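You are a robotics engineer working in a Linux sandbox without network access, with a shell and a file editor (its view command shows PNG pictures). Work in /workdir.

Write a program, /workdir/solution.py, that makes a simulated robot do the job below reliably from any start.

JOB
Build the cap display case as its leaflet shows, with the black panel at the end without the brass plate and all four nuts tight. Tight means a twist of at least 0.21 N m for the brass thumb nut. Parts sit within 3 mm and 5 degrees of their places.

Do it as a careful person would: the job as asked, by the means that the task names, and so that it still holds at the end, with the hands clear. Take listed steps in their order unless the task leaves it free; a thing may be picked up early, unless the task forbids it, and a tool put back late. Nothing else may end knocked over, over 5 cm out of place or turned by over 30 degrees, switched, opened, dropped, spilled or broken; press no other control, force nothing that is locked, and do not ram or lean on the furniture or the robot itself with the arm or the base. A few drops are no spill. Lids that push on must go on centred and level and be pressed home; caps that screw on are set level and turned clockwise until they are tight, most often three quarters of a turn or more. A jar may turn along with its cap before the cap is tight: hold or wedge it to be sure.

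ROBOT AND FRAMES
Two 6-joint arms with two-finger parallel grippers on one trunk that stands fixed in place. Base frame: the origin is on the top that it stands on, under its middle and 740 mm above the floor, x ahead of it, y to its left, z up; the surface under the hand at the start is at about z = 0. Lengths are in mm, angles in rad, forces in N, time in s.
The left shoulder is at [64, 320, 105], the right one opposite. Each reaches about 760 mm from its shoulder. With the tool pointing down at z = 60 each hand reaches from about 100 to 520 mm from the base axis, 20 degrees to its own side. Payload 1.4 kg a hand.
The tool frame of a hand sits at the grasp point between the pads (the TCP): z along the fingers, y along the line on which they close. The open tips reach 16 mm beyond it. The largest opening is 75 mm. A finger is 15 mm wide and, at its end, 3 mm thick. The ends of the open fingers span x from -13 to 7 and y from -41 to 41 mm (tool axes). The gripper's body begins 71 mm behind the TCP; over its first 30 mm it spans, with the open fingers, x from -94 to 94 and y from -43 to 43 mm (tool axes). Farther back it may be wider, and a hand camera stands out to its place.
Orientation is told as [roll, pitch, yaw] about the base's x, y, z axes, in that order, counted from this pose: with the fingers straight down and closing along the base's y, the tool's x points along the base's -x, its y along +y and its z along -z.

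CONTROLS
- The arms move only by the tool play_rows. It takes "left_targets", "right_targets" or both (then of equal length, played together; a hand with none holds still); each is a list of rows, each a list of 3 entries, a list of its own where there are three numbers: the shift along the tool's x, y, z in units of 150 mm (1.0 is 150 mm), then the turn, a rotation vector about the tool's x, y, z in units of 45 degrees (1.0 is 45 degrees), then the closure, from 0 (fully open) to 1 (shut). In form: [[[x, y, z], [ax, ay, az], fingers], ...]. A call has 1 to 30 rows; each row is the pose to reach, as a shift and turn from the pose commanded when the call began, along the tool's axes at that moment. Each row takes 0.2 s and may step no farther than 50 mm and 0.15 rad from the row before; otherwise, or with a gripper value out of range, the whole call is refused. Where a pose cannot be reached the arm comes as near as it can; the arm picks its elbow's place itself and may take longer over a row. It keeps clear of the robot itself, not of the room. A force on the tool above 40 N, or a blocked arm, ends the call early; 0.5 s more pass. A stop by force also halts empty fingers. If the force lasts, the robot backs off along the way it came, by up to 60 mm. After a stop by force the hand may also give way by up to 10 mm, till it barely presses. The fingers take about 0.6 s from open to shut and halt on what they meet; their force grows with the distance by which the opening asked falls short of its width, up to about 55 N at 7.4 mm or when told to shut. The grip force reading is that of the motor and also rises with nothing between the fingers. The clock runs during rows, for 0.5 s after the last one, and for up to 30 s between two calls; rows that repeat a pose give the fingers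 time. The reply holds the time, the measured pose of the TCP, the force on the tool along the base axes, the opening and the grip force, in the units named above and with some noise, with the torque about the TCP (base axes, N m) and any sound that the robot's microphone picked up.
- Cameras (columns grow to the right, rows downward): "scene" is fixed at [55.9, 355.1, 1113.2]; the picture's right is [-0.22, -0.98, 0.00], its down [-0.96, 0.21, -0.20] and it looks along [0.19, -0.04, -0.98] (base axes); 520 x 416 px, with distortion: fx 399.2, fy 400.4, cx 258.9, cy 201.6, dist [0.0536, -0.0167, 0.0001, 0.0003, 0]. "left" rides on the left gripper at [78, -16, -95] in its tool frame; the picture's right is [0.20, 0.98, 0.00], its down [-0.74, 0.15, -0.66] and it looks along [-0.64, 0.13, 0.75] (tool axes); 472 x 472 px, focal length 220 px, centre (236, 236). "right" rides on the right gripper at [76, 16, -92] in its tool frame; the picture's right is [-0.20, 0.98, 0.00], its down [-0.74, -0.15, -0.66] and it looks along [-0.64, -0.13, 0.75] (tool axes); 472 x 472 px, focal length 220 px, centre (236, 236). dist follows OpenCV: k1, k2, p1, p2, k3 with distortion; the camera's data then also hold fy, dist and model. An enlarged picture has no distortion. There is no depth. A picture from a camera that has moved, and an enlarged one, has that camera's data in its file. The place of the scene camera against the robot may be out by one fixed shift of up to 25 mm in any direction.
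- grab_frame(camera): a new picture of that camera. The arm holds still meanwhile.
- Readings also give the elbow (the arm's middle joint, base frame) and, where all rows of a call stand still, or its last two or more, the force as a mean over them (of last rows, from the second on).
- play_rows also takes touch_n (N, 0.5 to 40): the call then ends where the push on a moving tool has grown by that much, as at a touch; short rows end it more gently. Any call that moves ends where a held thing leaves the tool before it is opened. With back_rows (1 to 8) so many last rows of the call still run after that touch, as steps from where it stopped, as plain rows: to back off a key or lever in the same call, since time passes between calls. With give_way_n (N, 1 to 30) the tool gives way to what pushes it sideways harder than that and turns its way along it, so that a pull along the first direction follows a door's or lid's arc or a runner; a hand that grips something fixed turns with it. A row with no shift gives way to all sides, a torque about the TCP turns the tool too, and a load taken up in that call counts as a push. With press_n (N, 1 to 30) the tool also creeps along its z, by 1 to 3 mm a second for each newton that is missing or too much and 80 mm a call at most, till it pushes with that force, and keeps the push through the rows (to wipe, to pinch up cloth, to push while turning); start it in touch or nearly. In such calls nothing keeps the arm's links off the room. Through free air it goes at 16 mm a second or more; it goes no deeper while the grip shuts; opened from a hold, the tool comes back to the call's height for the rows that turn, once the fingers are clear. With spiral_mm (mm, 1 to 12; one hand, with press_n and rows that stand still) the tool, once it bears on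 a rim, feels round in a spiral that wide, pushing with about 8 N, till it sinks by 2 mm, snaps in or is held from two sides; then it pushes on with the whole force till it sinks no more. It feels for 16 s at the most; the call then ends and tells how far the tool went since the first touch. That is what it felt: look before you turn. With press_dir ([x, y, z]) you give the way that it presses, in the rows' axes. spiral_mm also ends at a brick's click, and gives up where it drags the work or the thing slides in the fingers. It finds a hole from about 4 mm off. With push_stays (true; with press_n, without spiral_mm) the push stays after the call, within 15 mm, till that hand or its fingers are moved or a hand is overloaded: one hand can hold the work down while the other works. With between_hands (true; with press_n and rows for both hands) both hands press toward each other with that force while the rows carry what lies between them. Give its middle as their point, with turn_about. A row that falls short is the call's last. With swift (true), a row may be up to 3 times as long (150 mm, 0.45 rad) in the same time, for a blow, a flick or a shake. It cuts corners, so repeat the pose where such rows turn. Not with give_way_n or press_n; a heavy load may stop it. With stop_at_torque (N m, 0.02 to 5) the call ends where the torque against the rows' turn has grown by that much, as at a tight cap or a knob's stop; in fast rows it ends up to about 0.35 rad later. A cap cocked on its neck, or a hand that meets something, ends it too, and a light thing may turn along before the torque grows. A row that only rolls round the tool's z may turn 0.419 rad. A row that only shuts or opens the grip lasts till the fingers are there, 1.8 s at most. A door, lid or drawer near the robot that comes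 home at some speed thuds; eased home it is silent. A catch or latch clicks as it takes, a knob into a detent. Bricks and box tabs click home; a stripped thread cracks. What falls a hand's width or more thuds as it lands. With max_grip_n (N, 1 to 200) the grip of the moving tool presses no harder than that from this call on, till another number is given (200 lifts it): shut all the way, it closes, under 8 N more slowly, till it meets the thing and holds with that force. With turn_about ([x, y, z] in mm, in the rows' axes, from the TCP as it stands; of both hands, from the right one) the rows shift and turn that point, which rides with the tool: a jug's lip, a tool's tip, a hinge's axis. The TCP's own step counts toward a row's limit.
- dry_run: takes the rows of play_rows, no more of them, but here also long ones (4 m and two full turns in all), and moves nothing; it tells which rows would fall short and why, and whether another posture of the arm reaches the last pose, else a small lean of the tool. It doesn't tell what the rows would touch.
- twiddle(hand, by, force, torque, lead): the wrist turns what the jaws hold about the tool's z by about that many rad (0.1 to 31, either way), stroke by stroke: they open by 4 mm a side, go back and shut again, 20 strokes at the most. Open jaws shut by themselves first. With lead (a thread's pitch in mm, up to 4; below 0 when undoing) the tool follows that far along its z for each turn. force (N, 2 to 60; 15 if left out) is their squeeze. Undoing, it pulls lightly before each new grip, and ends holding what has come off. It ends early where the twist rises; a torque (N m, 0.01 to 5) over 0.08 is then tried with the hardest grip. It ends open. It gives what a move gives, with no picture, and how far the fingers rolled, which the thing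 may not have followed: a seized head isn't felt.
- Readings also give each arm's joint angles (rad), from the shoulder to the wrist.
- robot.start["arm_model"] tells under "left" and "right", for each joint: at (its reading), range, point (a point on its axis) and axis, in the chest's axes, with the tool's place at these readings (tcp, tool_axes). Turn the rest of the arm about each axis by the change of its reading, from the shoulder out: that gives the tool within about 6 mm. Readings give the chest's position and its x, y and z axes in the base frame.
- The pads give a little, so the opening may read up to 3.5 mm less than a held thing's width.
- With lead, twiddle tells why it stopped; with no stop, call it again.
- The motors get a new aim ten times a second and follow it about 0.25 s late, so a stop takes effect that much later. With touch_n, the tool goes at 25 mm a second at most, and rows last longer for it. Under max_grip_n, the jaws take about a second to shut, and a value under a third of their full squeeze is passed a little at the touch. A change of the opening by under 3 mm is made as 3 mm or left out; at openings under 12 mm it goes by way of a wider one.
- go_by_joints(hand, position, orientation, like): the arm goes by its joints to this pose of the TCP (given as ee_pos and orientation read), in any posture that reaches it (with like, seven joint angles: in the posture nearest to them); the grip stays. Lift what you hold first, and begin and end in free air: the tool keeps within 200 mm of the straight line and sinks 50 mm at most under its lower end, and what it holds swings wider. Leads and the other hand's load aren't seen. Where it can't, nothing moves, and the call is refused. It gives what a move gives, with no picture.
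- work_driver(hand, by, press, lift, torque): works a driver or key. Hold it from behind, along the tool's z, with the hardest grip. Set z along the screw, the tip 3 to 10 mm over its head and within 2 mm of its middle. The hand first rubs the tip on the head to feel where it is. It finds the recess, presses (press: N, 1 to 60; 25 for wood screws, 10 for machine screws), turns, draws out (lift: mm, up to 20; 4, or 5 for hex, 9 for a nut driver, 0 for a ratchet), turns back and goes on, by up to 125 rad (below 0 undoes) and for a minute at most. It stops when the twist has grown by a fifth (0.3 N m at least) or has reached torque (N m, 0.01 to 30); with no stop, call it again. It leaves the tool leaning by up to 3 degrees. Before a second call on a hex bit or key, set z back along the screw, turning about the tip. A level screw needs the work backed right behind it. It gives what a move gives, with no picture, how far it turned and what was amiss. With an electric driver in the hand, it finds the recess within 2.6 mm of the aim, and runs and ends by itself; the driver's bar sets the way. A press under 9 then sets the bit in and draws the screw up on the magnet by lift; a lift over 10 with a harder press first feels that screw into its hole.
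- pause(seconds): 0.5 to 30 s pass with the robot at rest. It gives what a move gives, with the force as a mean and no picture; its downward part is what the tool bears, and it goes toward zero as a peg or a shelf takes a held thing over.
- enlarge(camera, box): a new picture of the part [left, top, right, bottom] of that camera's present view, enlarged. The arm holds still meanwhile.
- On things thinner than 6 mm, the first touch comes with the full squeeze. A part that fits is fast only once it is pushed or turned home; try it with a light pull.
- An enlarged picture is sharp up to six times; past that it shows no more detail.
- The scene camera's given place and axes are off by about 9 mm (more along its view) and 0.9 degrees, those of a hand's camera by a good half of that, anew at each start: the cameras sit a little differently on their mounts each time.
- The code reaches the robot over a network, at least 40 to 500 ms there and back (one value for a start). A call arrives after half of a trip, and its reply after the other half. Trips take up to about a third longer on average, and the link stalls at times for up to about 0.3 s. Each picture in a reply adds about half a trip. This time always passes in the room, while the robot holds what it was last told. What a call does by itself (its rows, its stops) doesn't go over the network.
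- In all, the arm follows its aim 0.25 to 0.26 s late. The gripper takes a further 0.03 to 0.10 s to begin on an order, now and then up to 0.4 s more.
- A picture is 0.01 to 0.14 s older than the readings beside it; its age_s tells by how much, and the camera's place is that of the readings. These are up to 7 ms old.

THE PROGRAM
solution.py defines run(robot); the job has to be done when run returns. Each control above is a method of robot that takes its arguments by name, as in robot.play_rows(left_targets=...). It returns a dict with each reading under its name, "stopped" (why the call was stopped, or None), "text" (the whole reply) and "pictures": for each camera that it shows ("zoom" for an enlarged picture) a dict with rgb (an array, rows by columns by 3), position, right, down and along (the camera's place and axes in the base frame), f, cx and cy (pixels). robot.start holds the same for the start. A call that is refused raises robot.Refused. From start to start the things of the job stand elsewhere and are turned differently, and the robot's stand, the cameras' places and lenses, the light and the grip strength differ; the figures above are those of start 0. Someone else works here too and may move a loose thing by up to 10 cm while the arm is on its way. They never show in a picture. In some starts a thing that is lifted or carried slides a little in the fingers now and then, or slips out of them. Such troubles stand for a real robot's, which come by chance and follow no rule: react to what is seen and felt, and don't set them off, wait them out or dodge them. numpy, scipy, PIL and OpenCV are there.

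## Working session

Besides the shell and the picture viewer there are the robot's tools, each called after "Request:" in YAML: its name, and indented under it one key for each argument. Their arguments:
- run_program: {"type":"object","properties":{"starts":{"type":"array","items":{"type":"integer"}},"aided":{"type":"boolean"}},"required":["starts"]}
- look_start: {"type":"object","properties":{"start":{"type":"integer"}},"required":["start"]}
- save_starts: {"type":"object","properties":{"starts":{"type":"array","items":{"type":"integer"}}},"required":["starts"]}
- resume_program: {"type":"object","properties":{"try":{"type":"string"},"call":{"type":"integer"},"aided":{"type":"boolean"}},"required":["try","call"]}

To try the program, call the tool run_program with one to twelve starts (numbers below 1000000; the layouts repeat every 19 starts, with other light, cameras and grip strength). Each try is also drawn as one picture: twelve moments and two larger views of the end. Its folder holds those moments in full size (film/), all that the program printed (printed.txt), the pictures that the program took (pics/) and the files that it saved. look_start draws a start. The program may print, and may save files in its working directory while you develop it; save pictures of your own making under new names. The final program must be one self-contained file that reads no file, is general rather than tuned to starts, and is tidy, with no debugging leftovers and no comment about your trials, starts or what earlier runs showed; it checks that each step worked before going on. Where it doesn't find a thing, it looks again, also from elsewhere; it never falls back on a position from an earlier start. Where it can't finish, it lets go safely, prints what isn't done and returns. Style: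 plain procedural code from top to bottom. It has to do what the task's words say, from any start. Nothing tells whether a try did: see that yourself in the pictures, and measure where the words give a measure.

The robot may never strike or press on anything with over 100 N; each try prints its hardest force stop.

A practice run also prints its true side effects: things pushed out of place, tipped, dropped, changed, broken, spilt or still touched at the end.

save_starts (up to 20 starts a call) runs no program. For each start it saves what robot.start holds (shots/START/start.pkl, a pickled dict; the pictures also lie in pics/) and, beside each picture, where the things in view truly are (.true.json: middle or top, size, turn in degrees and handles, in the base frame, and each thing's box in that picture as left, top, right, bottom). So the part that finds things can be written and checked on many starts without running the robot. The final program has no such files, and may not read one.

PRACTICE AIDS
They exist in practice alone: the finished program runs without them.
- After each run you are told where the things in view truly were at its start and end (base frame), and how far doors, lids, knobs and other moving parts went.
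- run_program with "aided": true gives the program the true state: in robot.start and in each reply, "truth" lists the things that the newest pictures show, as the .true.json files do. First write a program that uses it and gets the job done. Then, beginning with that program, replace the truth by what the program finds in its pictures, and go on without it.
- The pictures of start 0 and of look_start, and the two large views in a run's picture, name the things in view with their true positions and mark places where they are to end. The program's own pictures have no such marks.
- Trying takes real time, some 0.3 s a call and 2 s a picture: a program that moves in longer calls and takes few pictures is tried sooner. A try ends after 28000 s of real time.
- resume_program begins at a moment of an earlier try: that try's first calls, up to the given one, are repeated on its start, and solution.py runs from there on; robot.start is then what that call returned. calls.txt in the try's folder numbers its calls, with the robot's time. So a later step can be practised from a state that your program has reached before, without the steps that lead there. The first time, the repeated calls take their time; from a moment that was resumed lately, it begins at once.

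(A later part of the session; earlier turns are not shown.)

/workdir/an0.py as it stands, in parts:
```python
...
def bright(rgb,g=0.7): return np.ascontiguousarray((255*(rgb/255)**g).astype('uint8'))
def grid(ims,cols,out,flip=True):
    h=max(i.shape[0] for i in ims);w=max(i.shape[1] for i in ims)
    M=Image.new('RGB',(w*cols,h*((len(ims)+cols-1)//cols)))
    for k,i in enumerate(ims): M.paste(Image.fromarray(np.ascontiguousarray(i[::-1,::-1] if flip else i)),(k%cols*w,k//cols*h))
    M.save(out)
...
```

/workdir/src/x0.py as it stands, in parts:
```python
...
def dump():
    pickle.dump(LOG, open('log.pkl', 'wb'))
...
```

```bash
cd /workdir; cat an0.py an1.py an2.py; cat src/e6.py; cat mont.py
```

```text
import sys;sys.path.insert(0,'src')
from kin import *
import pickle
from PIL import Image
np.set_printoptions(precision=2,suppress=True,linewidth=200)
def campose(p):
    return pose(Rotation.from_matrix(np.array([p['right'], p['down'], p['along']]).T).as_matrix(), p['position'])
def bright(rgb,g=0.7): return np.ascontiguousarray((255*(rgb/255)**g).astype('uint8'))
def grid(ims,cols,out,flip=True):
    h=max(i.shape[0] for i in ims);w=max(i.shape[1] for i in ims)
    M=Image.new('RGB',(w*cols,h*((len(ims)+cols-1)//cols)))
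    for k,i in enumerate(ims): M.paste(Image.fromarray(np.ascontiguousarray(i[::-1,::-1] if flip else i)),(k%cols*w,k//cols*h))
    M.save(out)
def rect(a,b,z,c=(0,0)):
    P=[np.array([c[0]+x*a,c[1]+y*b,z]) for x,y in((1,1),(-1,1),(-1,-1),(1,-1))]
    return [(P[i],P[(i+1)%4]) for i in range(4)]
def draw(im,p,T,segs,col=(0,255,0),s=1):
    for A,B in segs:
        c=apply(T,np.linspace(A,B,40));c=c[c[:,2]>15]
        uv=(p['f']*c[:,:2]/c[:,2:]+[p['cx'],p['cy']])*s-.5
        if len(uv)>1: cv2.polylines(im,[(uv*16).astype(np.int32)],False,col,1,cv2.LINE_AA,4)
from an0 import *
from scipy.sparse import lil_matrix
def prep(p):
    g=cv2.GaussianBlur(p['rgb'].astype(np.float32),(0,0),0.7);g=g/(cv2.blur(g.mean(2),(61,61))[...,None]+6)
    im=np.dstack([g.mean(2),3*(g[...,0]-g[...,1]),2*(g[...,1]-g[...,2])])
    return dict(im=im,f=p['f'],c=np.array([p['cx'],p['cy']]))
def search(v,P,D,reach,mask=None):
    ok=P[:,2]>15
    z=np.where(ok,P[:,2],1)[:,None]
    xy=P[:,:2]/z;uv=v['f']*xy+v['c']
    t=D[:,:2]-xy*D[:,2:];t/=np.linalg.norm(t,axis=1,keepdims=True)+1e-9
    n=np.c_[-t[:,1],t[:,0]]
    H,W=v['im'].shape[:2]
    ok&=(uv.min(1)>4)&(uv[:,0]<W-4)&(uv[:,1]<H-4)
    if mask is not None:
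        b=np.clip((219.5*xy+236).astype(int),0,471);ok&=~mask[b[:,1],b[:,0]]
    I=np.flatnonzero(ok)
    if not len(I): return I,np.zeros((0,3)),np.zeros(0)
    uv,t,n=uv[I],t[I],n[I]
    s=np.arange(-reach-1.5,reach+1.6,0.5);prof=0
    for k in(-2,-1,0,1,2):
        g=(uv[:,None]+s[None,:,None]*n[:,None]+k*t[:,None]-.5).astype(np.float32)
        prof=prof+cv2.remap(v['im'],g[...,0],g[...,1],cv2.INTER_LINEAR,borderMode=cv2.BORDER_REPLICATE)/5
    d=np.linalg.norm(prof[:,2:]-prof[:,:-2],axis=2);s=s[1:-1]
    pk=(d[:,1:-1]>=d[:,:-2])&(d[:,1:-1]>d[:,2:])
    sc=np.where(pk,np.minimum(d[:,1:-1],.15)*np.exp(-.7*(s[1:-1]/reach)**2),0)
    j=sc.argmax(1)+1;r=np.arange(len(I))
    a,b,c=d[r,j-1],d[r,j],d[r,j+1]
    off=s[j]+.25*(a-c)/np.minimum(a-2*b+c,-1e-9)
    good=(sc.max(1)>0)&(b>.025)
    q=(uv+off[:,None]*n-v['c'])/v['f']
    m=np.c_[n,-(n*q).sum(1)]*v['f']
    return I[good],m[good],np.minimum(b[good]/.08,1)
names=['a','b','zt','ra','rb','rr','pk','lx','ly','lyaw','lz','lw','pegx','pegr']
g0=np.array([164,116,22,146,98,2.5,11.5,22,-250,0.017,2,9,30,5.])
def model(g,eye):
    a,b,zt,ra,rb,rr,pk,lx,ly,lyaw,lz,lw,pegx,pegr=g
    P=[];D=[];K=[]
    def add(A,B,n,k):
        A=np.array(A,float);B=np.array(B,float);s=(np.arange(n)+.5)/n
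        P.append(A+s[:,None]*(B-A));D.append(np.tile(B-A,(n,1)));K.append(np.full(n,k))
    for i,(A,B) in enumerate(rect(a,b,zt)):
        out=np.cross(B-A,[0,0,1])
        add(A,B,60,0 if out@(eye-A)<0 else -1)
    for x in(-1,1):
        for y in(-1,1):
            c=np.array([ra*x,rb*y,0])
            for A,B in rect(pk,pk,zt,c): add(A+.1*(B-A),B-.1*(B-A),5,1)
            e=eye-c;ang=np.arctan2(e[1],e[0]);h=np.arccos(min(1,rr/np.hypot(*e[:2])))
            for sg in(-1,1):
                o=c+rr*np.array([np.cos(ang+sg*h),np.sin(ang+sg*h),0]);add(o+[0,0,25],o+[0,0,154],30,2)
    T=pose(rz(lyaw),[lx,ly,0])
    for w,k in((0,3),(lw,4)):
        for A,B in rect(162-w,114-w,lz):
            A,B=apply(T,[A,B]);out=np.cross(B-A,[0,0,1])
            if w==0 and out@(eye-A)>0: A=A*[1,1,0];B=B*[1,1,0]
            add(A,B,40,k)
    return np.vstack(P),np.vstack(D),np.hstack(K)
def delta(x): return pose(rot(x[:3]),x[3:6])
def measure(V,T,g,reach,mask):
    P,D,K=model(g,inv(T)[:3,3]);o=[]
    for v in V:
        I,m,w=search(v,apply(T,P),D@T[:3,:3].T,reach,mask);k=K[I]>=0
        o.append((I[k],m[k],w[k]))
    return [np.concatenate(x) for x in zip(*o)]
def resid(T,P,M):
    c=apply(T,P[M[0]]);return (c*M[1]).sum(1)/c[:,2]*M[2]
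def fitpose(V,T,g,mask,sched):
    for VV,reach in sched:
        M=measure([V[i] for i in VV],T,g,reach,mask);P=model(g,inv(T)[:3,3])[0]
        f=lambda x:np.r_[resid(delta(x)@T,P,M),x[:3]*10,x[3:]*.05]
        x=least_squares(f,np.zeros(6),loss='cauchy',f_scale=max(.4,reach/5),x_scale=[.01]*3+[2]*3).x
        T=delta(x)@T
    r=resid(T,P,M)
    return T,M,(np.abs(r)<.7).sum(),len(r)
def gmask(L):
    st=np.array([l['pics'][0]['rgb'].mean(2) for l in L]);m=np.percentile(st,90,axis=0)<85
    m[:240]=0
    return cv2.dilate(m.astype('uint8'),np.ones((11,11)))>0
def bundle(Ts,Ms,g,free):
    n=len(Ts)
    def f(x):
        gg=g.copy();gg[free]+=x[6*n:];o=[]
        for i in range(n):
            T=delta(x[6*i:6*i+6])@Ts[i];o.append(resid(T,model(gg,inv(Ts[i])[:3,3])[0],Ms[i]))
        return o
    for it in range(4):
        x=np.zeros(6*n+len(free));r0=f(x);H=np.zeros((len(x),len(x)));b=np.zeros(len(x));Js=[]
        for k in range(6):
            y=x.copy();e=1e-5 if k<3 else 1e-3;y[k:6*n:6]=e;Js.append([(a-c)/e for a,c in zip(f(y),r0)])
        for k in range(len(free)):
            y=x.copy();y[6*n+k]=1e-4;Js.append([(a-c)/1e-4 for a,c in zip(f(y),r0)])
        for i in range(n):
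            J=np.array([j[i] for j in Js]).T;w=1/(1+(r0[i]/.4)**2);ix=np.r_[6*i:6*i+6,6*n:len(x)]
            H[np.ix_(ix,ix)]+=J.T@(J*w[:,None]);b[ix]+=J.T@(w*r0[i])
        x=-np.linalg.solve(H+1e-3*np.eye(len(x)),b)
        Ts=[delta(x[6*i:6*i+6])@Ts[i] for i in range(n)];g=g.copy();g[free]+=x[6*n:]
    return Ts,g
if __name__=='__main__':
    run=sys.argv[1];B=pose(rz(np.radians(float(sys.argv[4]))),[float(sys.argv[2]),float(sys.argv[3]),0])
    L=[l for l in pickle.load(open(run+'/log.pkl','rb')) if l['tag']=='cal']
    mask=gmask(L);g=g0.copy()
    if len(sys.argv)>5:
        lid=inv(B)@pose(rz(np.radians(float(sys.argv[7]))),[float(sys.argv[5]),float(sys.argv[6]),0]);g[7:9]=lid[:2,3];g[9]=rotvec(lid[:3,:3])[2]
    Vs=[[prep(p) for p in l['pics']] for l in L]
    Ts=[inv(campose(l['pics'][0]))@B for l in L]
    def coarse(V,T):
        best=None
        for a in(-.06,0,.06):
          for b in(-.06,0,.06):
            r=fitpose(V,delta([a,b,0,0,0,0])@T,g,mask,[([0],12),([0],7),([0],4)])
            if best is None or r[2]>best[2]: best=r
        return best[0]
    Ts=[coarse(V,T) for V,T in zip(Vs,Ts)]
    for rep,sched in enumerate([[([0],4)],[([0],5),([0],3),([1,2],4)],[([1,2],4),([1,2],2.5)],[([1,2],2)],[([1,2],2)]]):
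        R=[fitpose(V,T,g,mask,sched) for V,T in zip(Vs,Ts)]
        Ts,g=bundle([r[0] for r in R],[r[1] for r in R],g,list(range(12)))
    print(dict(zip(names,g.round(2).tolist())),np.round(np.sort([r[2]/r[3] for r in R])[::6],2))
    pickle.dump((Ts,g,[r[2]/r[3] for r in R]),open(run+'/fit.pkl','wb'))
    ims=[]
    for i in range(6):
        p=L[i*3]['pics'][1+i%2];im=bright(p['rgb']);T=Ts[i*3];P=apply(T,model(g,inv(T)[:3,3])[0]);P=P[P[:,2]>10]
        for u,v in (p['f']*P[:,:2]/P[:,2:]+[p['cx'],p['cy']]).astype(int):
            if 0<=u<472 and 0<=v<472: im[v,u]=(0,255,0)
        ims.append(im)
    grid(ims,3,'tmp/a.png')
from an1 import *
run=sys.argv[1]
L=[l for l in pickle.load(open(run+'/log.pkl','rb')) if l['tag']=='cal']
Ts,g,q=pickle.load(open(run+'/fit.pkl','rb'))
k=164/g[0]
h=L[0]['hand']
I=[i for i in range(len(L)) if q[i]>.7]
C=[inv(Ts[i]) for i in I]
for c in C: c[:3,3]*=k
Cr=[campose(L[i]['pics'][0]) for i in I];Tr=[read_pose(L[i]['r'],h) for i in I]
X=np.mean([inv(t)@c for t,c in zip(Tr,Cr)],0);X=pose(Rotation.from_matrix(X[:3,:3]).as_matrix(),X[:3,3])
0 and print(X,np.std([(inv(t)@c)[:3,3] for t,c in zip(Tr,Cr)],0))
Q=np.array([ik(h,c@inv(X)) for c in Cr]);Qc=np.array([ik(h,L[i]['cmd']) for i in I])
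Qp=np.array([ik(h,L[max(i-1,0)]['cmd']) for i in I])
0 and print('cmd-read',((Qc-Q)*np.sign(Qc-Qp)).mean(0)*1000,((Qc-Q)*np.sign(Qc-Qp)).std(0)*1000,(Qc-Q).mean(0)*1000)
def frames(q):
    T=pose(rz(q[0]), [60, 300, 105]);F=[T]
    for S in(pose(ry(q[1]), [20, 0, 0]),pose(ry(q[2] - np.pi / 2), [0, 0, 264]),pose(ry(q[3] - np.pi / 2), [245, 0, 60]),pose(rx(q[4]),[0,0,-74]),pose(rz(q[5]))):
        T=T@S;F.append(T)
    return F
def grav(q):
    F=frames(q);ax=[2,1,1,1,0,2]
    M=[(1,1.4,[0,0,132]),(2,1.0,[120,0,50]),(3,.45,[20,0,-55]),(4,.4,[0,0,-10]),(5,.9,[-10,0,-70])]
    return np.array([sum(np.cross(apply(F[j],c)-F[i][:3,3],[0,0,-9.81e-3*m])@F[i][:3,ax[i]] for j,m,c in M if j>=i) for i in range(6)])
G=np.array([grav(q) for q in Q]);S=np.sign(Qc-Qp)
def pred(x,i,use):
    q=Q[i]+use[0]*x[12:18]+use[1]*x[18:24]*G[i]+use[2]*x[24:30]*S[i]+use[3]*x[30:36]*np.tanh(G[i]/.1)+use[4]*x[36:42]*(Q[i]-Q.mean(0))
    return fk(h,q)@X@delta(x[6:12])
for use in([1,0,0,0,0],[1,1,1,0,0]):
    def f(x,raw=False):
        B=pose(rz(x[2]),[float(sys.argv[2])+x[0],float(sys.argv[3])+x[1],x[3]])@pose(rot([x[4],x[5],0]))
        o=[]
        for i in range(len(I)):
            D=inv(pred(x,i,use))@B@C[i];o.append(np.r_[rotvec(D[:3,:3])*300,D[:3,3]])
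        if raw: return np.array(o)
        return np.r_[np.ravel(o),x[:2]*.5,x[2]*3,x[3]*.1,x[4:6]*100,x[6:9]*20,x[9:12]*.05,x[12:]*5]
    x=least_squares(f,np.zeros(42),loss='soft_l1',x_scale='jac').x;o=f(x,True)
    print(use,'rms deg',np.degrees(np.median(abs(o[:,:3]),0)*1.48/300),'mm',np.median(abs(o[:,3:]),0)*1.48)
    print('   B',x[:2],x[3],np.degrees(x[[2,4,5]]),'cam',np.degrees(x[6:9]),x[9:12]);print(np.degrees(x[12:]).reshape(-1,6)[np.array(use)>0])
def run(robot):
    h = 'left'
    out = open('out.txt', 'w')
    def tru(tag, r):
        t = robot.grab_frame(camera='scene')['truth']
        print(tag, r['left_ee_pos'], r['left_ft_force'], r['left_gripper_width'], (ik(h, CMD[h]) - ik(h, read_pose(r, h))) * 1000, [(x['centre'], x['yaw'], x['tilt']) for x in t if 'plinth' in x['name']], file=out)
    CMD[h] = read_pose(robot.start, h)
    T = CMD[h].copy(); T[2, 3] = 160
    move(robot, h, T)
    goj(robot, h, tool([150, 620, 260], 35, 60))
    goj(robot, h, tool([350, 300, 260], 30, 0))
    move(robot, h, tool([352, 222, 200], 15, -15))
    GRIP[h] = .5
    move(robot, h, tool([357, 228, 110], 0, -15))
    move(robot, h, tool([357, 228, 33], 0, -15), step=10, hold=2)
    GRIP[h] = 1
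    r = move(robot, h, CMD[h], hold=4); tru('grip', r)
    want = read_pose(r, h); bias = np.zeros(6)
    for k in range(12):
        want[:2, 3] += [-2, -9]
        bias += .5 * np.clip(ik(h, want) - ik(h, read_pose(r, h)), -.05, .05) * (k < 8)
        r = move(robot, h, fk(h, ik(h, want) + bias), step=5); tru('drag', r)
        if r['stopped']: CMD[h] = read_pose(r, h); break
    r = move(robot, h, read_pose(r, h), hold=3)
    GRIP[h] = .5
    r = move(robot, h, CMD[h], hold=3)
    T = CMD[h].copy(); T[2, 3] += 90
    r = move(robot, h, T); tru('end', r)
    out.close()
import sys
from PIL import Image
def mont(files,out,cols=2,scale=1.0):
    ims=[Image.open(f).convert('RGB') for f in files]
    ims=[i.resize((int(i.width*scale),int(i.height*scale)),Image.LANCZOS) for i in ims]
    w=max(i.width for i in ims);h=max(i.height for i in ims)
    rows=(len(ims)+cols-1)//cols
    M=Image.new('RGB',(w*cols,h*rows))
    for k,i in enumerate(ims): M.paste(i,((k%cols)*w,(k//cols)*h))
    M.save(out)
if __name__=='__main__':
    mont(sys.argv[4:],sys.argv[1],int(sys.argv[2]),float(sys.argv[3]))
```

View /workdir/start0/pics/000_scene.png

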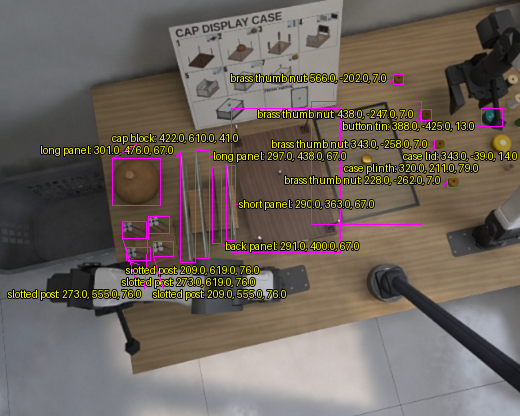

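```bash
cd /workdir; cat > tmp/v.py <<'E'
import sys;sys.path.insert(0,'.')
from an0 import *
L=pickle.load(open('runs/004_start0/log.pkl','rb'))
print([(i,l['tag'],len(l['pics'])) for i,l in enumerate(L) if l['tag']!='cal'])
ims=[bright(p['rgb']) for l in L if l['tag']!='cal' for p in l['pics']]
print(len(ims))
grid(ims[:12],4,'tmp/a.png');grid(ims[12:24],4,'tmp/b.png')
E
python3 tmp/v.py; python3 -c "
import json;d=json.load(open('/workdir/shots/0/pics/000_scene.true.json')) if 0 else None"; ls shots/0 shots/0/pics; python3 - <<'E'
import pickle
s=pickle.load(open('/workdir/shots/0/start.pkl','rb'));print(s.keys())
import json,glob
for f in sorted(glob.glob('/workdir/shots/0/pics/*scene*.true.json')): print(open(f).read()[:1500])
E
```

```text
[(0, 'post', 4), (1, 'block', 2), (2, 'rack', 2), (3, 'rod', 2), (4, 'rod', 3), (5, 'peg', 2), (66, 'nut', 2), (67, 'knob', 2), (68, 'hole', 2)]
21
shots/0:
pics
start.pkl

shots/0/pics:
000_left.json
000_left.png
000_left.true.json
000_right.json
000_right.png
000_right.true.json
000_scene.json
000_scene.png
000_scene.true.json
dict_keys(['stopped', 'text', 't', 'left_ee_pos', 'left_orientation', 'left_ft_force', 'left_wrist_torque', 'left_gripper_width', 'left_grasp_force', 'left_joint angles', 'left_elbow', 'right_ee_pos', 'right_orientation', 'right_ft_force', 'right_wrist_torque', 'right_gripper_width', 'right_grasp_force', 'right_joint angles', 'right_elbow', 'chest position', 'chest axes', 'pictures', 'arm_model'])
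{"time_s": 0.0, "things": [{"name": "case plinth", "centre": [320.0, 211.0, 79.0], "size": [232.0, 329.0, 158.0], "yaw": -90.0, "tilt": 0, "foot_top_z": [0.0, 158.0], "box": [231, 108, 340, 252]}, {"name": "slotted post", "centre": [209.0, 619.0, 76.0], "size": [22.0, 22.0, 128.0], "yaw": -90.0, "tilt": 0, "foot_top_z": [12.0, 140.0], "box": [126, 247, 150, 260]}, {"name": "slotted post", "centre": [273.0, 619.0, 76.0], "size": [22.0, 22.0, 128.0], "yaw": -90.0, "tilt": 0, "foot_top_z": [12.0, 140.0], "box": [122, 221, 146, 238]}, {"name": "slotted post", "centre": [209.0, 555.0, 76.0], "size": [22.0, 22.0, 128.0], "yaw": -90.0, "tilt": 0, "foot_top_z": [12.0, 140.0], "box": [153, 241, 173, 256]}, {"name": "slotted post", "centre": [273.0, 555.0, 76.0], "size": [22.0, 22.0, 128.0], "yaw": -90.0, "tilt": 0, "foot_top_z": [12.0, 140.0], "box": [148, 216, 169, 233]}, {"name": "short panel", "centre": [290.0, 363.0, 67.0], "size": [182.0, 3.0, 119.0], "yaw": -5.0, "tilt": 3, "foot_top_z": [8.0, 127.0], "box": [226, 165, 235, 240]}, {"name": "back panel", "centre": [291.0, 400.0, 67.0], "size": [182.0, 3.0, 119.0], "yaw": -6.0, "tilt": 4, "foot_top_z": [8.0, 127.0], "box": [212, 167, 221, 243]}, {"name": "long panel", "centre": [297.0, 438.0, 67.0], "size": [278.0, 3.0, 119.0], "yaw": -5.0, "tilt": 3, "foot_top_z": [8.0, 127.0], "box": [195, 150, 209, 258]}, {"name": "long panel", "centre": [301.0, 476.0, 67.0], "size": [278.0, 3.0, 119.0], "yaw": -5.0, "tilt": 3, "foot_top_z": [8
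```

View /workdir/tmp/a.png

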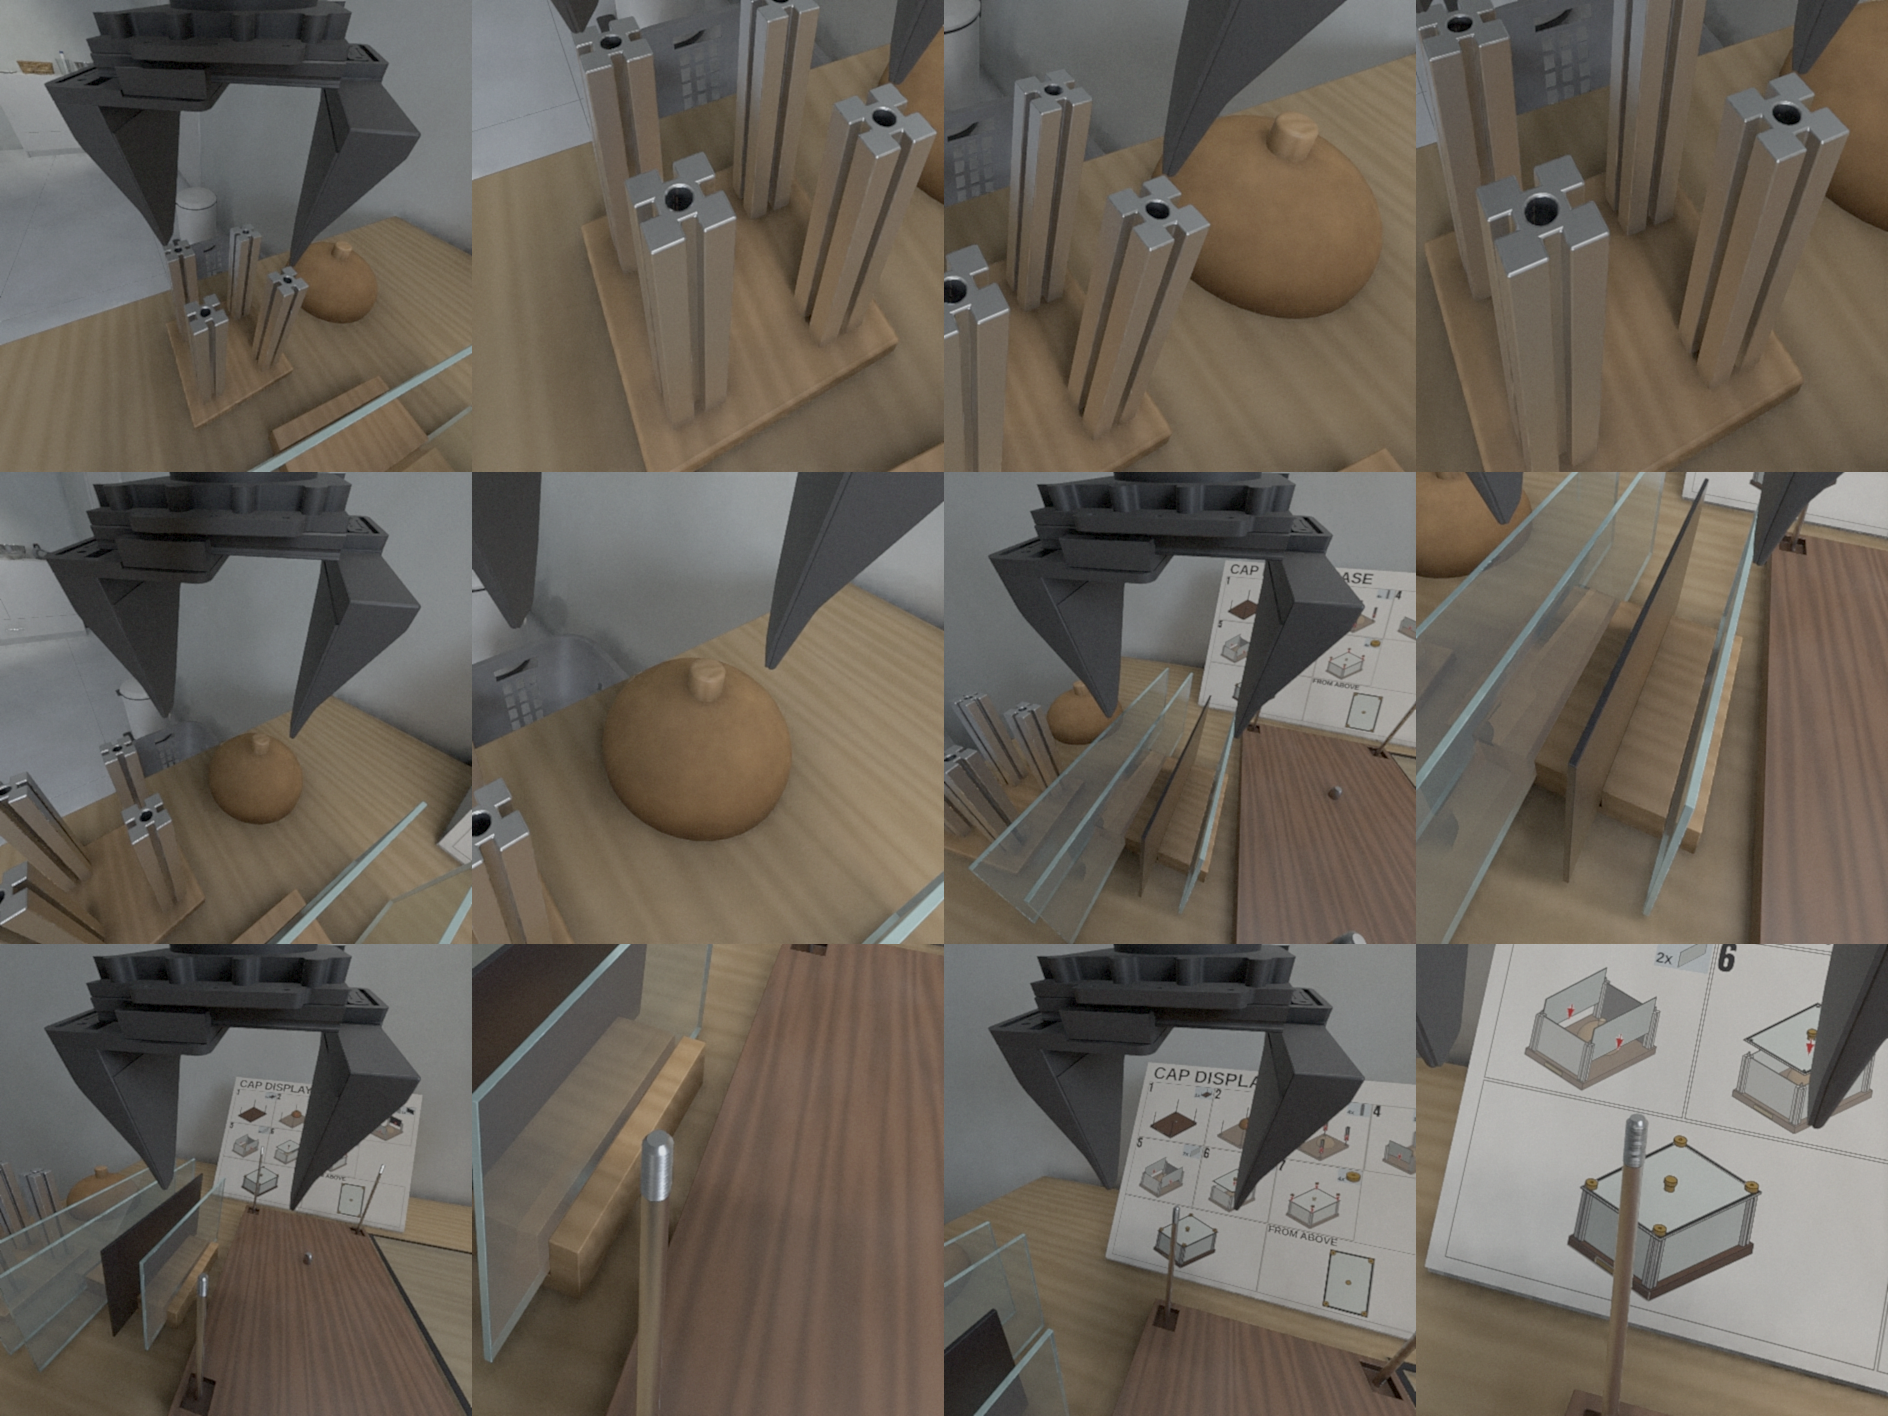

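```bash
cd /workdir; mkdir -p old; mv src/e?.py src/x0.py old/; cp src/kin.py old/; cat > src/p1.py <<'E'
"""Builds the cap display case.  Lengths are in mm, angles in rad, poses are 4 x 4 matrices."""
import itertools

import cv2
import numpy as np
from scipy import ndimage
from scipy.optimize import least_squares
from scipy.spatial.transform import Rotation


class Trouble(Exception):
    """A step did not work."""


# ---------------------------------------------------------------- poses

DEG = np.pi / 180


def rot(vector):
    return cv2.Rodrigues(np.array(vector, float))[0]


def rotvec(R):
    return Rotation.from_matrix(R).as_rotvec()


def rx(angle):
    return rot([angle, 0, 0])


def ry(angle):
    return rot([0, angle, 0])


def rz(angle):
    return rot([0, 0, angle])


def pose(R=np.eye(3), place=(0, 0, 0)):
    T = np.eye(4)
    T[:3, :3], T[:3, 3] = R, place
    return T


def shift(x, y, z):
    return pose(place=(x, y, z))


def flat(x, y, yaw=0.0, z=0.0):
    return pose(rz(yaw), (x, y, z))


def nudge(six):
    return pose(rot(six[:3]), six[3:6])


def six_of(T):
    return np.r_[rotvec(T[:3, :3]), T[:3, 3]]


def inv(T):
    return pose(T[:3, :3].T, -T[:3, :3].T @ T[:3, 3])


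def apply(T, points):
    return np.asarray(points, float) @ T[:3, :3].T + T[:3, 3]


def between(A, B, part):
    turn = rot(part * rotvec(A[:3, :3].T @ B[:3, :3]))
    return pose(A[:3, :3] @ turn, A[:3, 3] + part * (B[:3, 3] - A[:3, 3]))


def yaw_of(T):
    return np.arctan2(T[1, 0] - T[0, 1], T[0, 0] + T[1, 1])


def wrap(angle, period=2 * np.pi):
    return (angle + period / 2) % period - period / 2


def norm(vectors):
    return np.linalg.norm(vectors, axis=-1)


def corners(xs, ys, zs):
    return np.array(list(itertools.product(xs, ys, zs)), float)


# ---------------------------------------------------------------- the arms' geometry

DOWN = np.diag([-1.0, 1.0, -1.0])
SIDE = {'left': 1.0, 'right': -1.0}
LOW = np.array([-2.58, -1.535, 0.035, -1.535, -1.535, -2.059])
HIGH = np.array([2.58, 2.059, 3.054, 1.535, 1.535, 2.059])
UPPER, FORE, FORE_BEND = 264.0, np.hypot(245.0, 60.0), np.arctan2(60.0, 245.0)
WRIST_TO_TCP = pose(DOWN, (-44, 0, -166.3))


def shoulder(hand):
    return np.array([60.0, 300.0 * SIDE[hand], 105.0])


def forward(hand, q):
    """The tool's pose at the joint angles: base yaw, shoulder, elbow, wrist pitch, wrist yaw, roll."""
    T = pose(rz(q[0]), shoulder(hand)) @ pose(ry(q[1]), (20, 0, 0))
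    T = T @ pose(ry(q[2] - np.pi / 2), (0, 0, UPPER)) @ pose(ry(q[3] - np.pi / 2), (245, 0, 60))
    return T @ pose(rx(q[4]) @ rz(q[5]), (0, 0, -74)) @ WRIST_TO_TCP


def inverse(hand, T):
    """The joint angles for a pose of the tool; not numbers where the arm is too short."""
    wrist = apply(T, WRIST_TO_TCP[:3, 3]) - shoulder(hand)
    yaw = np.arctan2(wrist[1], wrist[0])
    R = rz(-yaw) @ T[:3, :3] @ DOWN
    pitch, swing, roll = np.arctan2(R[0, 2], R[2, 2]), -np.arcsin(R[1, 2]), np.arctan2(R[1, 0], R[1, 1])
    out, up = np.hypot(*wrist[:2]) - 20 + 74 * np.sin(pitch), wrist[2] + 74 * np.cos(pitch)
    span = np.hypot(out, up)
    if not UPPER - FORE < span < UPPER + FORE:
        return np.full(6, np.nan)
    lean = np.arctan2(out, up) - np.arccos((UPPER ** 2 + span ** 2 - FORE ** 2) / (2 * UPPER * span))
    elbow = np.pi - np.arccos((UPPER ** 2 + FORE ** 2 - span ** 2) / (2 * UPPER * FORE)) + FORE_BEND
    return np.array([yaw, lean, elbow, pitch - lean - elbow + np.pi, swing, roll])


def pointing(place, tilt, heading, roll=0.0):
    """A pose of the tool whose fingers lean from straight down by tilt toward heading."""
    return pose(rz(heading) @ ry(-tilt) @ rz(roll) @ DOWN, place)


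def hand_parts(hand, width):
    """Two fingers and their carriage as corner points in the tool's frame."""
    parts = []
    for side in (-1, 1):
        inner = side * width / 2
        parts.append(np.vstack([corners((-13, 7), (inner, inner + side * 3.5), (16,)),
                                corners((-90, 8), (inner, inner + side * 12), (-55,)),
                                corners((-62, 4), (inner + side * 34,), (-42, -55))]))
    return parts + [corners((-95, 8), (-50, 50), (-55, -110))]


def camera_box(hand):
    return corners((72, 98), (-6 * SIDE[hand], -29 * SIDE[hand]), (-89, -116))


def self_clearance(hand, q):
    """How far the hand's camera and fingers stay from the arm's own column and upper arm, and the mast."""
    points = apply(forward(hand, q), np.vstack([camera_box(hand), corners((-13, 7), (-40, 40), (16,))]))
    root = shoulder(hand) + rz(q[0]) @ [20, 0, 0]
    way = rz(q[0]) @ ry(q[1]) @ [0, 0, 1]
    along = np.clip((points - root) @ way, 0, UPPER)
    column = np.hypot(norm(points[:, :2] - shoulder(hand)[:2]), np.maximum(points[:, 2] - 105, 0))
    return min(norm(points - root - along[:, None] * way).min(), column.min(), norm(points[:, :2]).min() - 15)


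E
cat > src/p2.py <<'E'
# ---------------------------------------------------------------- moving

FRICTION = np.array([3.7, 8.0, 7.5, 6.0, 5.5, 5.5]) / 1000
BACKLASH = 0.0026
ABOVE_ALL = 178.0


def read_pose(reply, hand):
    R = Rotation.from_euler('xyz', reply[hand + '_orientation']).as_matrix() @ DOWN
    return pose(R, reply[hand + '_ee_pos'])


def camera_pose(picture):
    axes = np.array([picture['right'], picture['down'], picture['along']]).T
    return pose(Rotation.from_matrix(axes).as_matrix(), picture['position'])


def new_arm(robot, hand):
    """An arm's state.  'fault' holds the errors of its stand (6), joints (6) and camera mount (6)."""
    tool = read_pose(robot.start, hand)
    q = inverse(hand, tool)
    return dict(robot=robot, hand=hand, lens=inv(tool) @ camera_pose(robot.start['pictures'][hand]),
                fault=np.zeros(18), sent=tool, q=q, aim=q, motor=q[0], way=np.zeros(6), bias=np.zeros(6),
                grip=0.0, width=robot.start[hand + '_gripper_width'], load=np.zeros((0, 3)))


def tool_at(arm, q, fault=None):
    """Where the tool truly is at these joint readings."""
    fault = arm['fault'] if fault is None else fault
    return nudge(fault[:6]) @ forward(arm['hand'], q + fault[6:12])


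def lens_at(arm, q, fault=None):
    fault = arm['fault'] if fault is None else fault
    return tool_at(arm, q, fault) @ arm['lens'] @ nudge(fault[12:])


def joints_for(arm, T):
    return inverse(arm['hand'], inv(nudge(arm['fault'][:6])) @ T) - arm['fault'][6:12]


def tool_now(arm):
    return tool_at(arm, arm['q'])


def tool_aim(arm):
    return tool_at(arm, arm['aim'])


def leeway(arm, T):
    """The least angle left to any joint's end at this pose; negative where it can't be taken."""
    q = joints_for(arm, T)
    if np.isnan(q[0]):
        return -1.0
    return min((q - LOW).min(), (HIGH - q).min(), (self_clearance(arm['hand'], q) - 52) / 150)


def hand_points(arm):
    return np.vstack(hand_parts(arm['hand'], arm['width']) + [camera_box(arm['hand']), arm['load']])


def take_reading(arm, tool):
    """Keeps the joint angles; the base joint's link follows its motor with backlash."""
    q = inverse(arm['hand'], tool)
    arm['motor'] = q[0]
    q[0] = np.clip(arm['q'][0], q[0] - BACKLASH, q[0] + BACKLASH)
    arm['q'] = q


def take_reply(arm, reply):
    hand = arm['hand']
    take_reading(arm, read_pose(reply, hand))
    arm['width'] = reply[hand + '_gripper_width']
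    arm['force'], arm['torque'] = np.array(reply[hand + '_ft_force']), np.array(reply[hand + '_wrist_torque'])


def restart_command(arm):
    """Sets the commanded pose anew to where the arm is, so that later rows count from a known pose."""
    hand = arm['hand']
    T = forward(hand, np.clip(arm['q'], LOW, HIGH))
    angles = Rotation.from_matrix(T[:3, :3] @ DOWN).as_euler('xyz')
    try:
        take_reply(arm, arm['robot'].go_by_joints(hand=hand, position=T[:3, 3].tolist(), orientation=angles.tolist()))
    except arm['robot'].Refused:
        pass
    arm['sent'], arm['aim'], arm['way'], arm['bias'] = T, arm['q'], np.zeros(6), np.zeros(6)


def play(arm, path, **options):
    """Plays joint angles, a row each, leading every joint by its friction.  Tells whether all rows ran."""
    hand, poses, sent = arm['hand'], [], arm['sent']
    for q in path:
        if np.isnan(q[0]):
            raise Trouble('a pose is out of reach')
        arm['way'] = np.where(abs(q - arm['aim']) > 2e-4, np.sign(q - arm['aim']), arm['way'])
        arm['aim'] = q
        lead = arm['bias'] + arm['way'] * (FRICTION + [BACKLASH, 0, 0, 0, 0, 0])
        goal = forward(hand, np.clip(q + lead, LOW - 0.02, HIGH + 0.02))
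        step = six_of(inv(sent) @ goal)
        count = int(max(norm(step[:3]) / 0.145, norm(step[3:]) / 48)) + 1
        poses += [between(sent, goal, (k + 1) / count) for k in range(count)]
        sent = goal
    for first in range(0, len(poses), 30):
        steps = [six_of(inv(arm['sent']) @ T) for T in poses[first:first + 30]]
        rows = [[(s[3:] / 150).tolist(), (s[:3] / (np.pi / 4)).tolist(), arm['grip']] for s in steps]
        reply = arm['robot'].play_rows(**{hand + '_targets': rows}, **options)
        arm['sent'] = poses[first + len(rows) - 1]
        take_reply(arm, reply)
        if reply['stopped'] or any('out of reach' in key for key in reply):
            restart_command(arm)
            return False
    return True


def eased(count):
    return (1 - np.cos(np.pi * np.arange(1, count + 1) / count)) / 2


def glide(arm, goal, step=15.0, rest=0):
    """Moves the tool along a straight line."""
    start = tool_aim(arm)
    change = six_of(inv(start) @ goal)
    count = int(1.5 * max(norm(change[3:]), 300 * norm(change[:3])) / step) + 1
    path = [joints_for(arm, between(start, goal, part)) for part in eased(count)]
    return play(arm, path + path[-1:] * rest)


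def raised(arm, q, floor):
    """The joint angles with the shoulder leant back until the hand and its load are above floor."""
    q, points = q.copy(), hand_points(arm)
    while apply(tool_at(arm, q), points)[:, 2].min() < floor and q[1] > LOW[1]:
        q[1] -= 0.01
    return q


def drawn_in(arm, q, reach=290.0):
    """Joint angles that hold the tool as q does, but no farther out than reach."""
    T = tool_at(arm, q)
    out = T[:2, 3] - shoulder(arm['hand'])[:2]
    for radius in np.arange(reach, norm(out), 20.0):
        nearer = shift(*(out * (radius / norm(out) - 1)), 0) @ T
        if leeway(arm, nearer) > 0.02:
            return joints_for(arm, nearer)
    return q


def travel(arm, goal, step=40.0, rest=0, floor=ABOVE_ALL):
    """Goes by the joints to the joint angles goal, over everything on the table and drawn in while it swings."""
    stops = [arm['aim'], raised(arm, arm['aim'], floor), raised(arm, goal, floor), goal]
    if abs(goal[0] - arm['aim'][0]) > 0.3:
        stops[2:2] = [drawn_in(arm, stops[1]), drawn_in(arm, stops[2])]
    path = []
    for k, (start, end) in enumerate(zip(stops, stops[1:])):
        if abs(end - start).max() > 1e-6:
            count = int(1.3 * norm((end - start) * [400, 400, 350, 300, 250, 250]) / step) + 1
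            leg = [start + part * (end - start) for part in eased(count)]
            path += [raised(arm, q, floor) for q in leg] if 0 < k < len(stops) - 2 else leg
    return play(arm, path + [goal] * rest)


def set_grip(arm, width, force=200):
    """Opens the fingers to width, or shuts them with force for a width of 0."""
    arm['grip'] = 1.0 if width == 0 else float(np.clip(1 - width / 75.5, 0, 1))
    play(arm, [arm['aim']] * 2, max_grip_n=force)


E
cat > src/dev.py <<'E'
import pickle, os, time
np.set_printoptions(precision=2, suppress=True, linewidth=200)
DEV = dict(calls=0, truth={}, t0=time.time())
def log(*a):
    with open('out.txt', 'a') as f: print('[%d]' % DEV['calls'], *a, file=f)
class Proxy:
    def __init__(s, r): s.r = r; s.start = r.start; s.Refused = r.Refused
    def __getattr__(s, n):
        f = getattr(s.r, n)
        def g(**k):
            DEV['calls'] += 1
            r = f(**k)
            DEV['last'] = r
            if r.get('stopped'): log('STOPPED', n, r['stopped'])
            for key in r:
                if 'out of reach' in key or 'sound' in key or 'heard' in key: log('NOTE', key, r[key])
            return r
        return g
E
cat > src/s1.py <<'E'
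def lookouts(arm):
    rng, hand, out = np.random.default_rng(1), arm['hand'], []
    points = hand_points(arm)
    while len(out) < 2500:
        r, z, tilt, off, roll, a = rng.uniform([130, 190, 10 * DEG, -1.0, -1.7, -1.3], [420, 340, 50 * DEG, 1.0, 1.7, 1.9])
        a *= SIDE[hand]
        T = pointing(shoulder(hand) * [1, 1, 0] + [r * np.cos(a), r * np.sin(a), z], tilt, a + off, roll)
        P = apply(T, points)
        if P[:, 2].min() > ABOVE_ALL + 12 and P[:, 0].max() < 470 and norm(P[:, :2]).min() > 110 and leeway(arm, T) > 0.08:
            out.append(joints_for(arm, T))
    return np.array(out)
def choose(arm, Q, C, P, n, need=.8):
    c = np.einsum('nij,pj->npi', C[:, :3, :3], P) + C[:, None, :3, 3]
    uv = 219.5 * c[..., :2] / np.maximum(c[..., 2:], 1)
    seen = ((abs(uv[..., 0]) < 220) & (uv[..., 1] > -220) & (uv[..., 1] < -15)).mean(1)
    ok = np.flatnonzero(seen >= min(need, np.sort(seen)[-6 * n]))
    d = norm(c[ok].mean(1)); ok = ok[np.argsort(d)[:max(8 * n, len(ok) // 2)]]
    S = [ok[0]]
    while len(S) < n:
        S.append(ok[norm((Q[ok, None] - Q[S]) * [1.5, 2, 2, 2, 1, .6]).min(1).argmax()])
    o, q = [], arm['aim']
    while S:
        i = min(S, key=lambda i: norm(Q[i] - q)); S.remove(i); q = Q[i]; o.append(q)
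    return o
def run(robot):
    robot = Proxy(robot); L = []
    tr = {}
    for t in robot.start['truth']: tr.setdefault(t['name'], []).append(t)
    def shot(arm, tag, quads=False):
        r = robot.grab_frame(camera=arm['hand']); pics = [r['pictures'][arm['hand']]]
        if quads:
            for b in ([0, 0, 236, 236], [236, 0, 472, 236]):
                pics.append(robot.enlarge(camera=arm['hand'], box=b)['pictures']['zoom'])
        take_reading(arm, camera_pose(pics[0]) @ inv(arm['lens']))
        for p in pics: p['rgb'] = cv2.imencode('.png', p['rgb'])[1]
        L.append(dict(tag=tag, hand=arm['hand'], pics=pics, q=arm['q'], motor=arm['motor'], aim=arm['aim'], way=arm['way'], width=arm['width'], truth=r['truth'], lens=arm['lens']))
    pl = tr['case plinth'][0]['centre'] if 'case plinth' in tr else [325, 215, 0]
    for hand in ('left', 'right'):
        arm = new_arm(robot, hand); s = SIDE[hand]
        play(arm, [arm['q'] - np.array([0, .5 * k, 0, 0, 0, 0]) for k in eased(8)])
        restart_command(arm)
        Q = lookouts(arm); C = np.array([inv(lens_at(arm, q)) for q in Q])
        for a in ((80, 55, 30, 5, -20, -45) if s > 0 else (-40, -15, 10, 35, 60)):
            for r, z, t in ((170, 290, 42), (270, 250, 26)):
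                T = pointing(shoulder(hand) * [1, 1, 0] + [r * np.cos(a * DEG), r * np.sin(a * DEG), z], t * DEG, a * DEG)
                travel(arm, joints_for(arm, T), rest=2); shot(arm, 'fan')
        for q in choose(arm, Q, C, corners((-150, 0, 150), (-100, 0, 100), (24,)) + [pl[0], pl[1], 0], 18):
            travel(arm, q, rest=2); shot(arm, 'cal', True)
        if s > 0:
            for name, z in (('slotted post', 140), ('back panel', 127), ('cap block', 60)):
                if name in tr:
                    c = np.mean([t['centre'] for t in tr[name]], 0); c[2] = z
                    for q in choose(arm, Q, C, corners((-40, 40), (-40, 40), (0,)) + c, 3):
                        travel(arm, q, rest=2); shot(arm, name, True)
        else:
            for c in ([320, pl[1] - 270, 0], [250, -250, 0], [480, -250, 0]):
                for q in choose(arm, Q, C, corners((-100, 100), (-80, 80), (0,)) + c, 3):
                    travel(arm, q, rest=2); shot(arm, 'table', True)
        travel(arm, joints_for(arm, pointing([60 + 100, s * 530, 260], .5, s * 1.16)), rest=2)
        for w in (50, 25, 0):
            set_grip(arm, w); log(w, arm['width']); shot(arm, 'mask')
    pickle.dump(L, open('log.pkl', 'wb'))
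    print(DEV['calls'], time.time() - DEV['t0'], time.process_time(), DEV['last'].get('t'))
E
cat src/p1.py src/p2.py src/dev.py src/s1.py > solution.py
python3 - <<'E'
import sys,pickle,time;sys.path.insert(0,'/workdir')
from solution import *
class R: start=pickle.load(open('/workdir/shots/0/start.pkl','rb'))
for h in('left','right'):
    arm=new_arm(R,h);print(arm['q'],abs(forward(h,arm['q'])-arm['sent']).max())
    t=time.time();Q=lookouts(arm);print(time.time()-t,Q.min(0),Q.max(0))
    for r,z,t in((170,290,42),(270,250,26)):
        T=pointing(shoulder(h)*[1,1,0]+[r,0,z],t*DEG,0);print(leeway(arm,T),self_clearance(h,joints_for(arm,T)))
    for r,z,t in((125,165,45),(125,140,30),(125,120,15)):
        T=pointing(shoulder(h)*[1,1,0]+[r,0,z],t*DEG,0);print(self_clearance(h,joints_for(arm,T)))
E
```

```text
[ 1.36  0.28  1.49  1.36  0.01 -1.36] 2.842170943040401e-14
1.6646459102630615 [-1.8  -1.07  0.76  0.64 -0.83 -1.97] [2.38 0.49 2.18 1.45 0.82 1.97]
0.14549188805063085 120.74074724203926
0.16666510387916866 139.86034015020493
37.214140620072115
35.09305547751987
36.83758265464882
[ 0.01  0.44  1.29  1.45  0.01 -0.01] 2.2737367544323206e-13
1.641869068145752 [-2.49 -1.07  0.76  0.64 -0.83 -1.97] [1.82 0.49 2.18 1.45 0.82 1.97]
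0.14549188805063085 120.74074724203926
0.16666510387916866 139.86034015020493
37.214140620072115
35.09305547751987
36.83758265464882
```

Request:
run_program:
  starts: [0,8]
  aided: true

```text
start 0: the program ran to its end; ended at 363 s after 285 calls; force stops 0; side effects: none; picture: runs/010_start0/film.png
truly, at the start (base frame, mm): case plinth middle [320.0, 211.0, 79.0], turned -90.0 degrees; slotted post middle [209.0, 619.0, 76.0], turned -90.0 degrees; slotted post middle [273.0, 619.0, 76.0], turned -90.0 degrees; slotted post middle [209.0, 555.0, 76.0], turned -90.0 degrees; slotted post middle [273.0, 555.0, 76.0], turned -90.0 degrees; short panel middle [290.0, 363.0, 67.0], turned -5.0 degrees; back panel middle [291.0, 400.0, 67.0], turned -6.0 degrees; long panel middle [297.0, 438.0, 67.0], turned -5.0 degrees; long panel middle [301.0, 476.0, 67.0], turned -5.0 degrees; cap block middle [422.0, 610.0, 41.0], turned -149.0 degrees; case lid middle [343.0, -39.0, 14.0], turned -89.0 degrees; brass thumb nut middle [228.0, -262.0, 7.0], turned 114.0 degrees; brass thumb nut middle [343.0, -258.0, 7.0], turned 48.0 degrees; brass thumb nut middle [566.0, -202.0, 7.0], turned -19.0 degrees; brass thumb nut middle [438.0, -247.0, 7.0], turned -150.0 degrees; button tin middle [388.0, -425.0, 13.0], turned -90.0 degrees
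truly, at the end (base frame, mm): case plinth middle [320.0, 211.0, 79.0], turned -90.0 degrees; slotted post middle [209.0, 619.0, 76.0], turned -90.0 degrees; slotted post middle [273.0, 619.0, 76.0], turned -90.0 degrees; slotted post middle [209.0, 555.0, 76.0], turned -90.0 degrees; slotted post middle [273.0, 555.0, 76.0], turned -90.0 degrees; short panel middle [290.0, 363.0, 67.0], turned -5.0 degrees; back panel middle [291.0, 400.0, 67.0], turned -6.0 degrees; long panel middle [297.0, 438.0, 67.0], turned -5.0 degrees; long panel middle [301.0, 476.0, 67.0], turned -5.0 degrees; cap block middle [422.0, 610.0, 41.0], turned -149.0 degrees; case lid middle [343.0, -39.0, 14.0], turned -89.0 degrees; brass thumb nut middle [228.0, -262.0, 7.0], turned 114.0 degrees; brass thumb nut middle [343.0, -258.0, 7.0], turned 48.0 degrees; brass thumb nut middle [566.0, -202.0, 7.0], turned -19.0 degrees; brass thumb nut middle [438.0, -247.0, 7.0], turned -150.0 degrees; post holder middle [241.0, 587.0, 14.0], turned -90.0 degrees
285 147.35515928268433 7.503482539 None

start 8: the program ran to its end; ended at 362 s after 284 calls; force stops 0; side effects: none; picture: runs/010_start8/film.png
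truly, at the start (base frame, mm): case plinth middle [348.0, 262.0, 79.0], turned -89.0 degrees; slotted post middle [149.0, 686.0, 76.0], turned -90.0 degrees; slotted post middle [213.0, 686.0, 76.0], turned -90.0 degrees; slotted post middle [149.0, 622.0, 76.0], turned -90.0 degrees; slotted post middle [213.0, 622.0, 76.0], turned -90.0 degrees; short panel middle [267.0, 423.0, 68.0], turned -1.0 degrees; back panel middle [268.0, 461.0, 68.0], turned -1.0 degrees; long panel middle [269.0, 499.0, 68.0], turned -1.0 degrees; long panel middle [270.0, 537.0, 68.0], turned -1.0 degrees; cap block middle [381.0, 663.0, 41.0], turned -32.0 degrees; case lid middle [321.0, -7.0, 14.0], turned -88.0 degrees; brass thumb nut middle [247.0, -200.0, 7.0], turned -2.0 degrees; brass thumb nut middle [445.0, -204.0, 7.0], turned -166.0 degrees; brass thumb nut middle [354.0, -211.0, 7.0], turned 78.0 degrees; brass thumb nut middle [462.0, -277.0, 7.0], turned 8.0 degrees; button tin middle [388.0, -375.0, 13.0], turned -90.0 degrees
truly, at the end (base frame, mm): case plinth middle [348.0, 262.0, 79.0], turned -89.0 degrees; slotted post middle [149.0, 686.0, 76.0], turned -90.0 degrees; slotted post middle [213.0, 686.0, 76.0], turned -90.0 degrees; slotted post middle [149.0, 622.0, 76.0], turned -90.0 degrees; slotted post middle [213.0, 622.0, 76.0], turned -90.0 degrees; short panel middle [267.0, 423.0, 68.0], turned -1.0 degrees; back panel middle [268.0, 461.0, 68.0], turned -1.0 degrees; long panel middle [269.0, 499.0, 68.0], turned -1.0 degrees; long panel middle [270.0, 537.0, 68.0], turned -1.0 degrees; cap block middle [381.0, 663.0, 41.0], turned -32.0 degrees; case lid middle [321.0, -7.0, 14.0], turned -88.0 degrees; brass thumb nut middle [247.0, -200.0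, 7.0], turned -2.0 degrees; brass thumb nut middle [445.0, -204.0, 7.0], turned -166.0 degrees; brass thumb nut middle [354.0, -211.0, 7.0], turned 78.0 degrees; brass thumb nut middle [462.0, -277.0, 7.0], turned 8.0 degrees; cotton reel middle [235.0, -450.0, 21.0], turned 90.0 degrees
284 145.88339757919312 7.571352075 None
```

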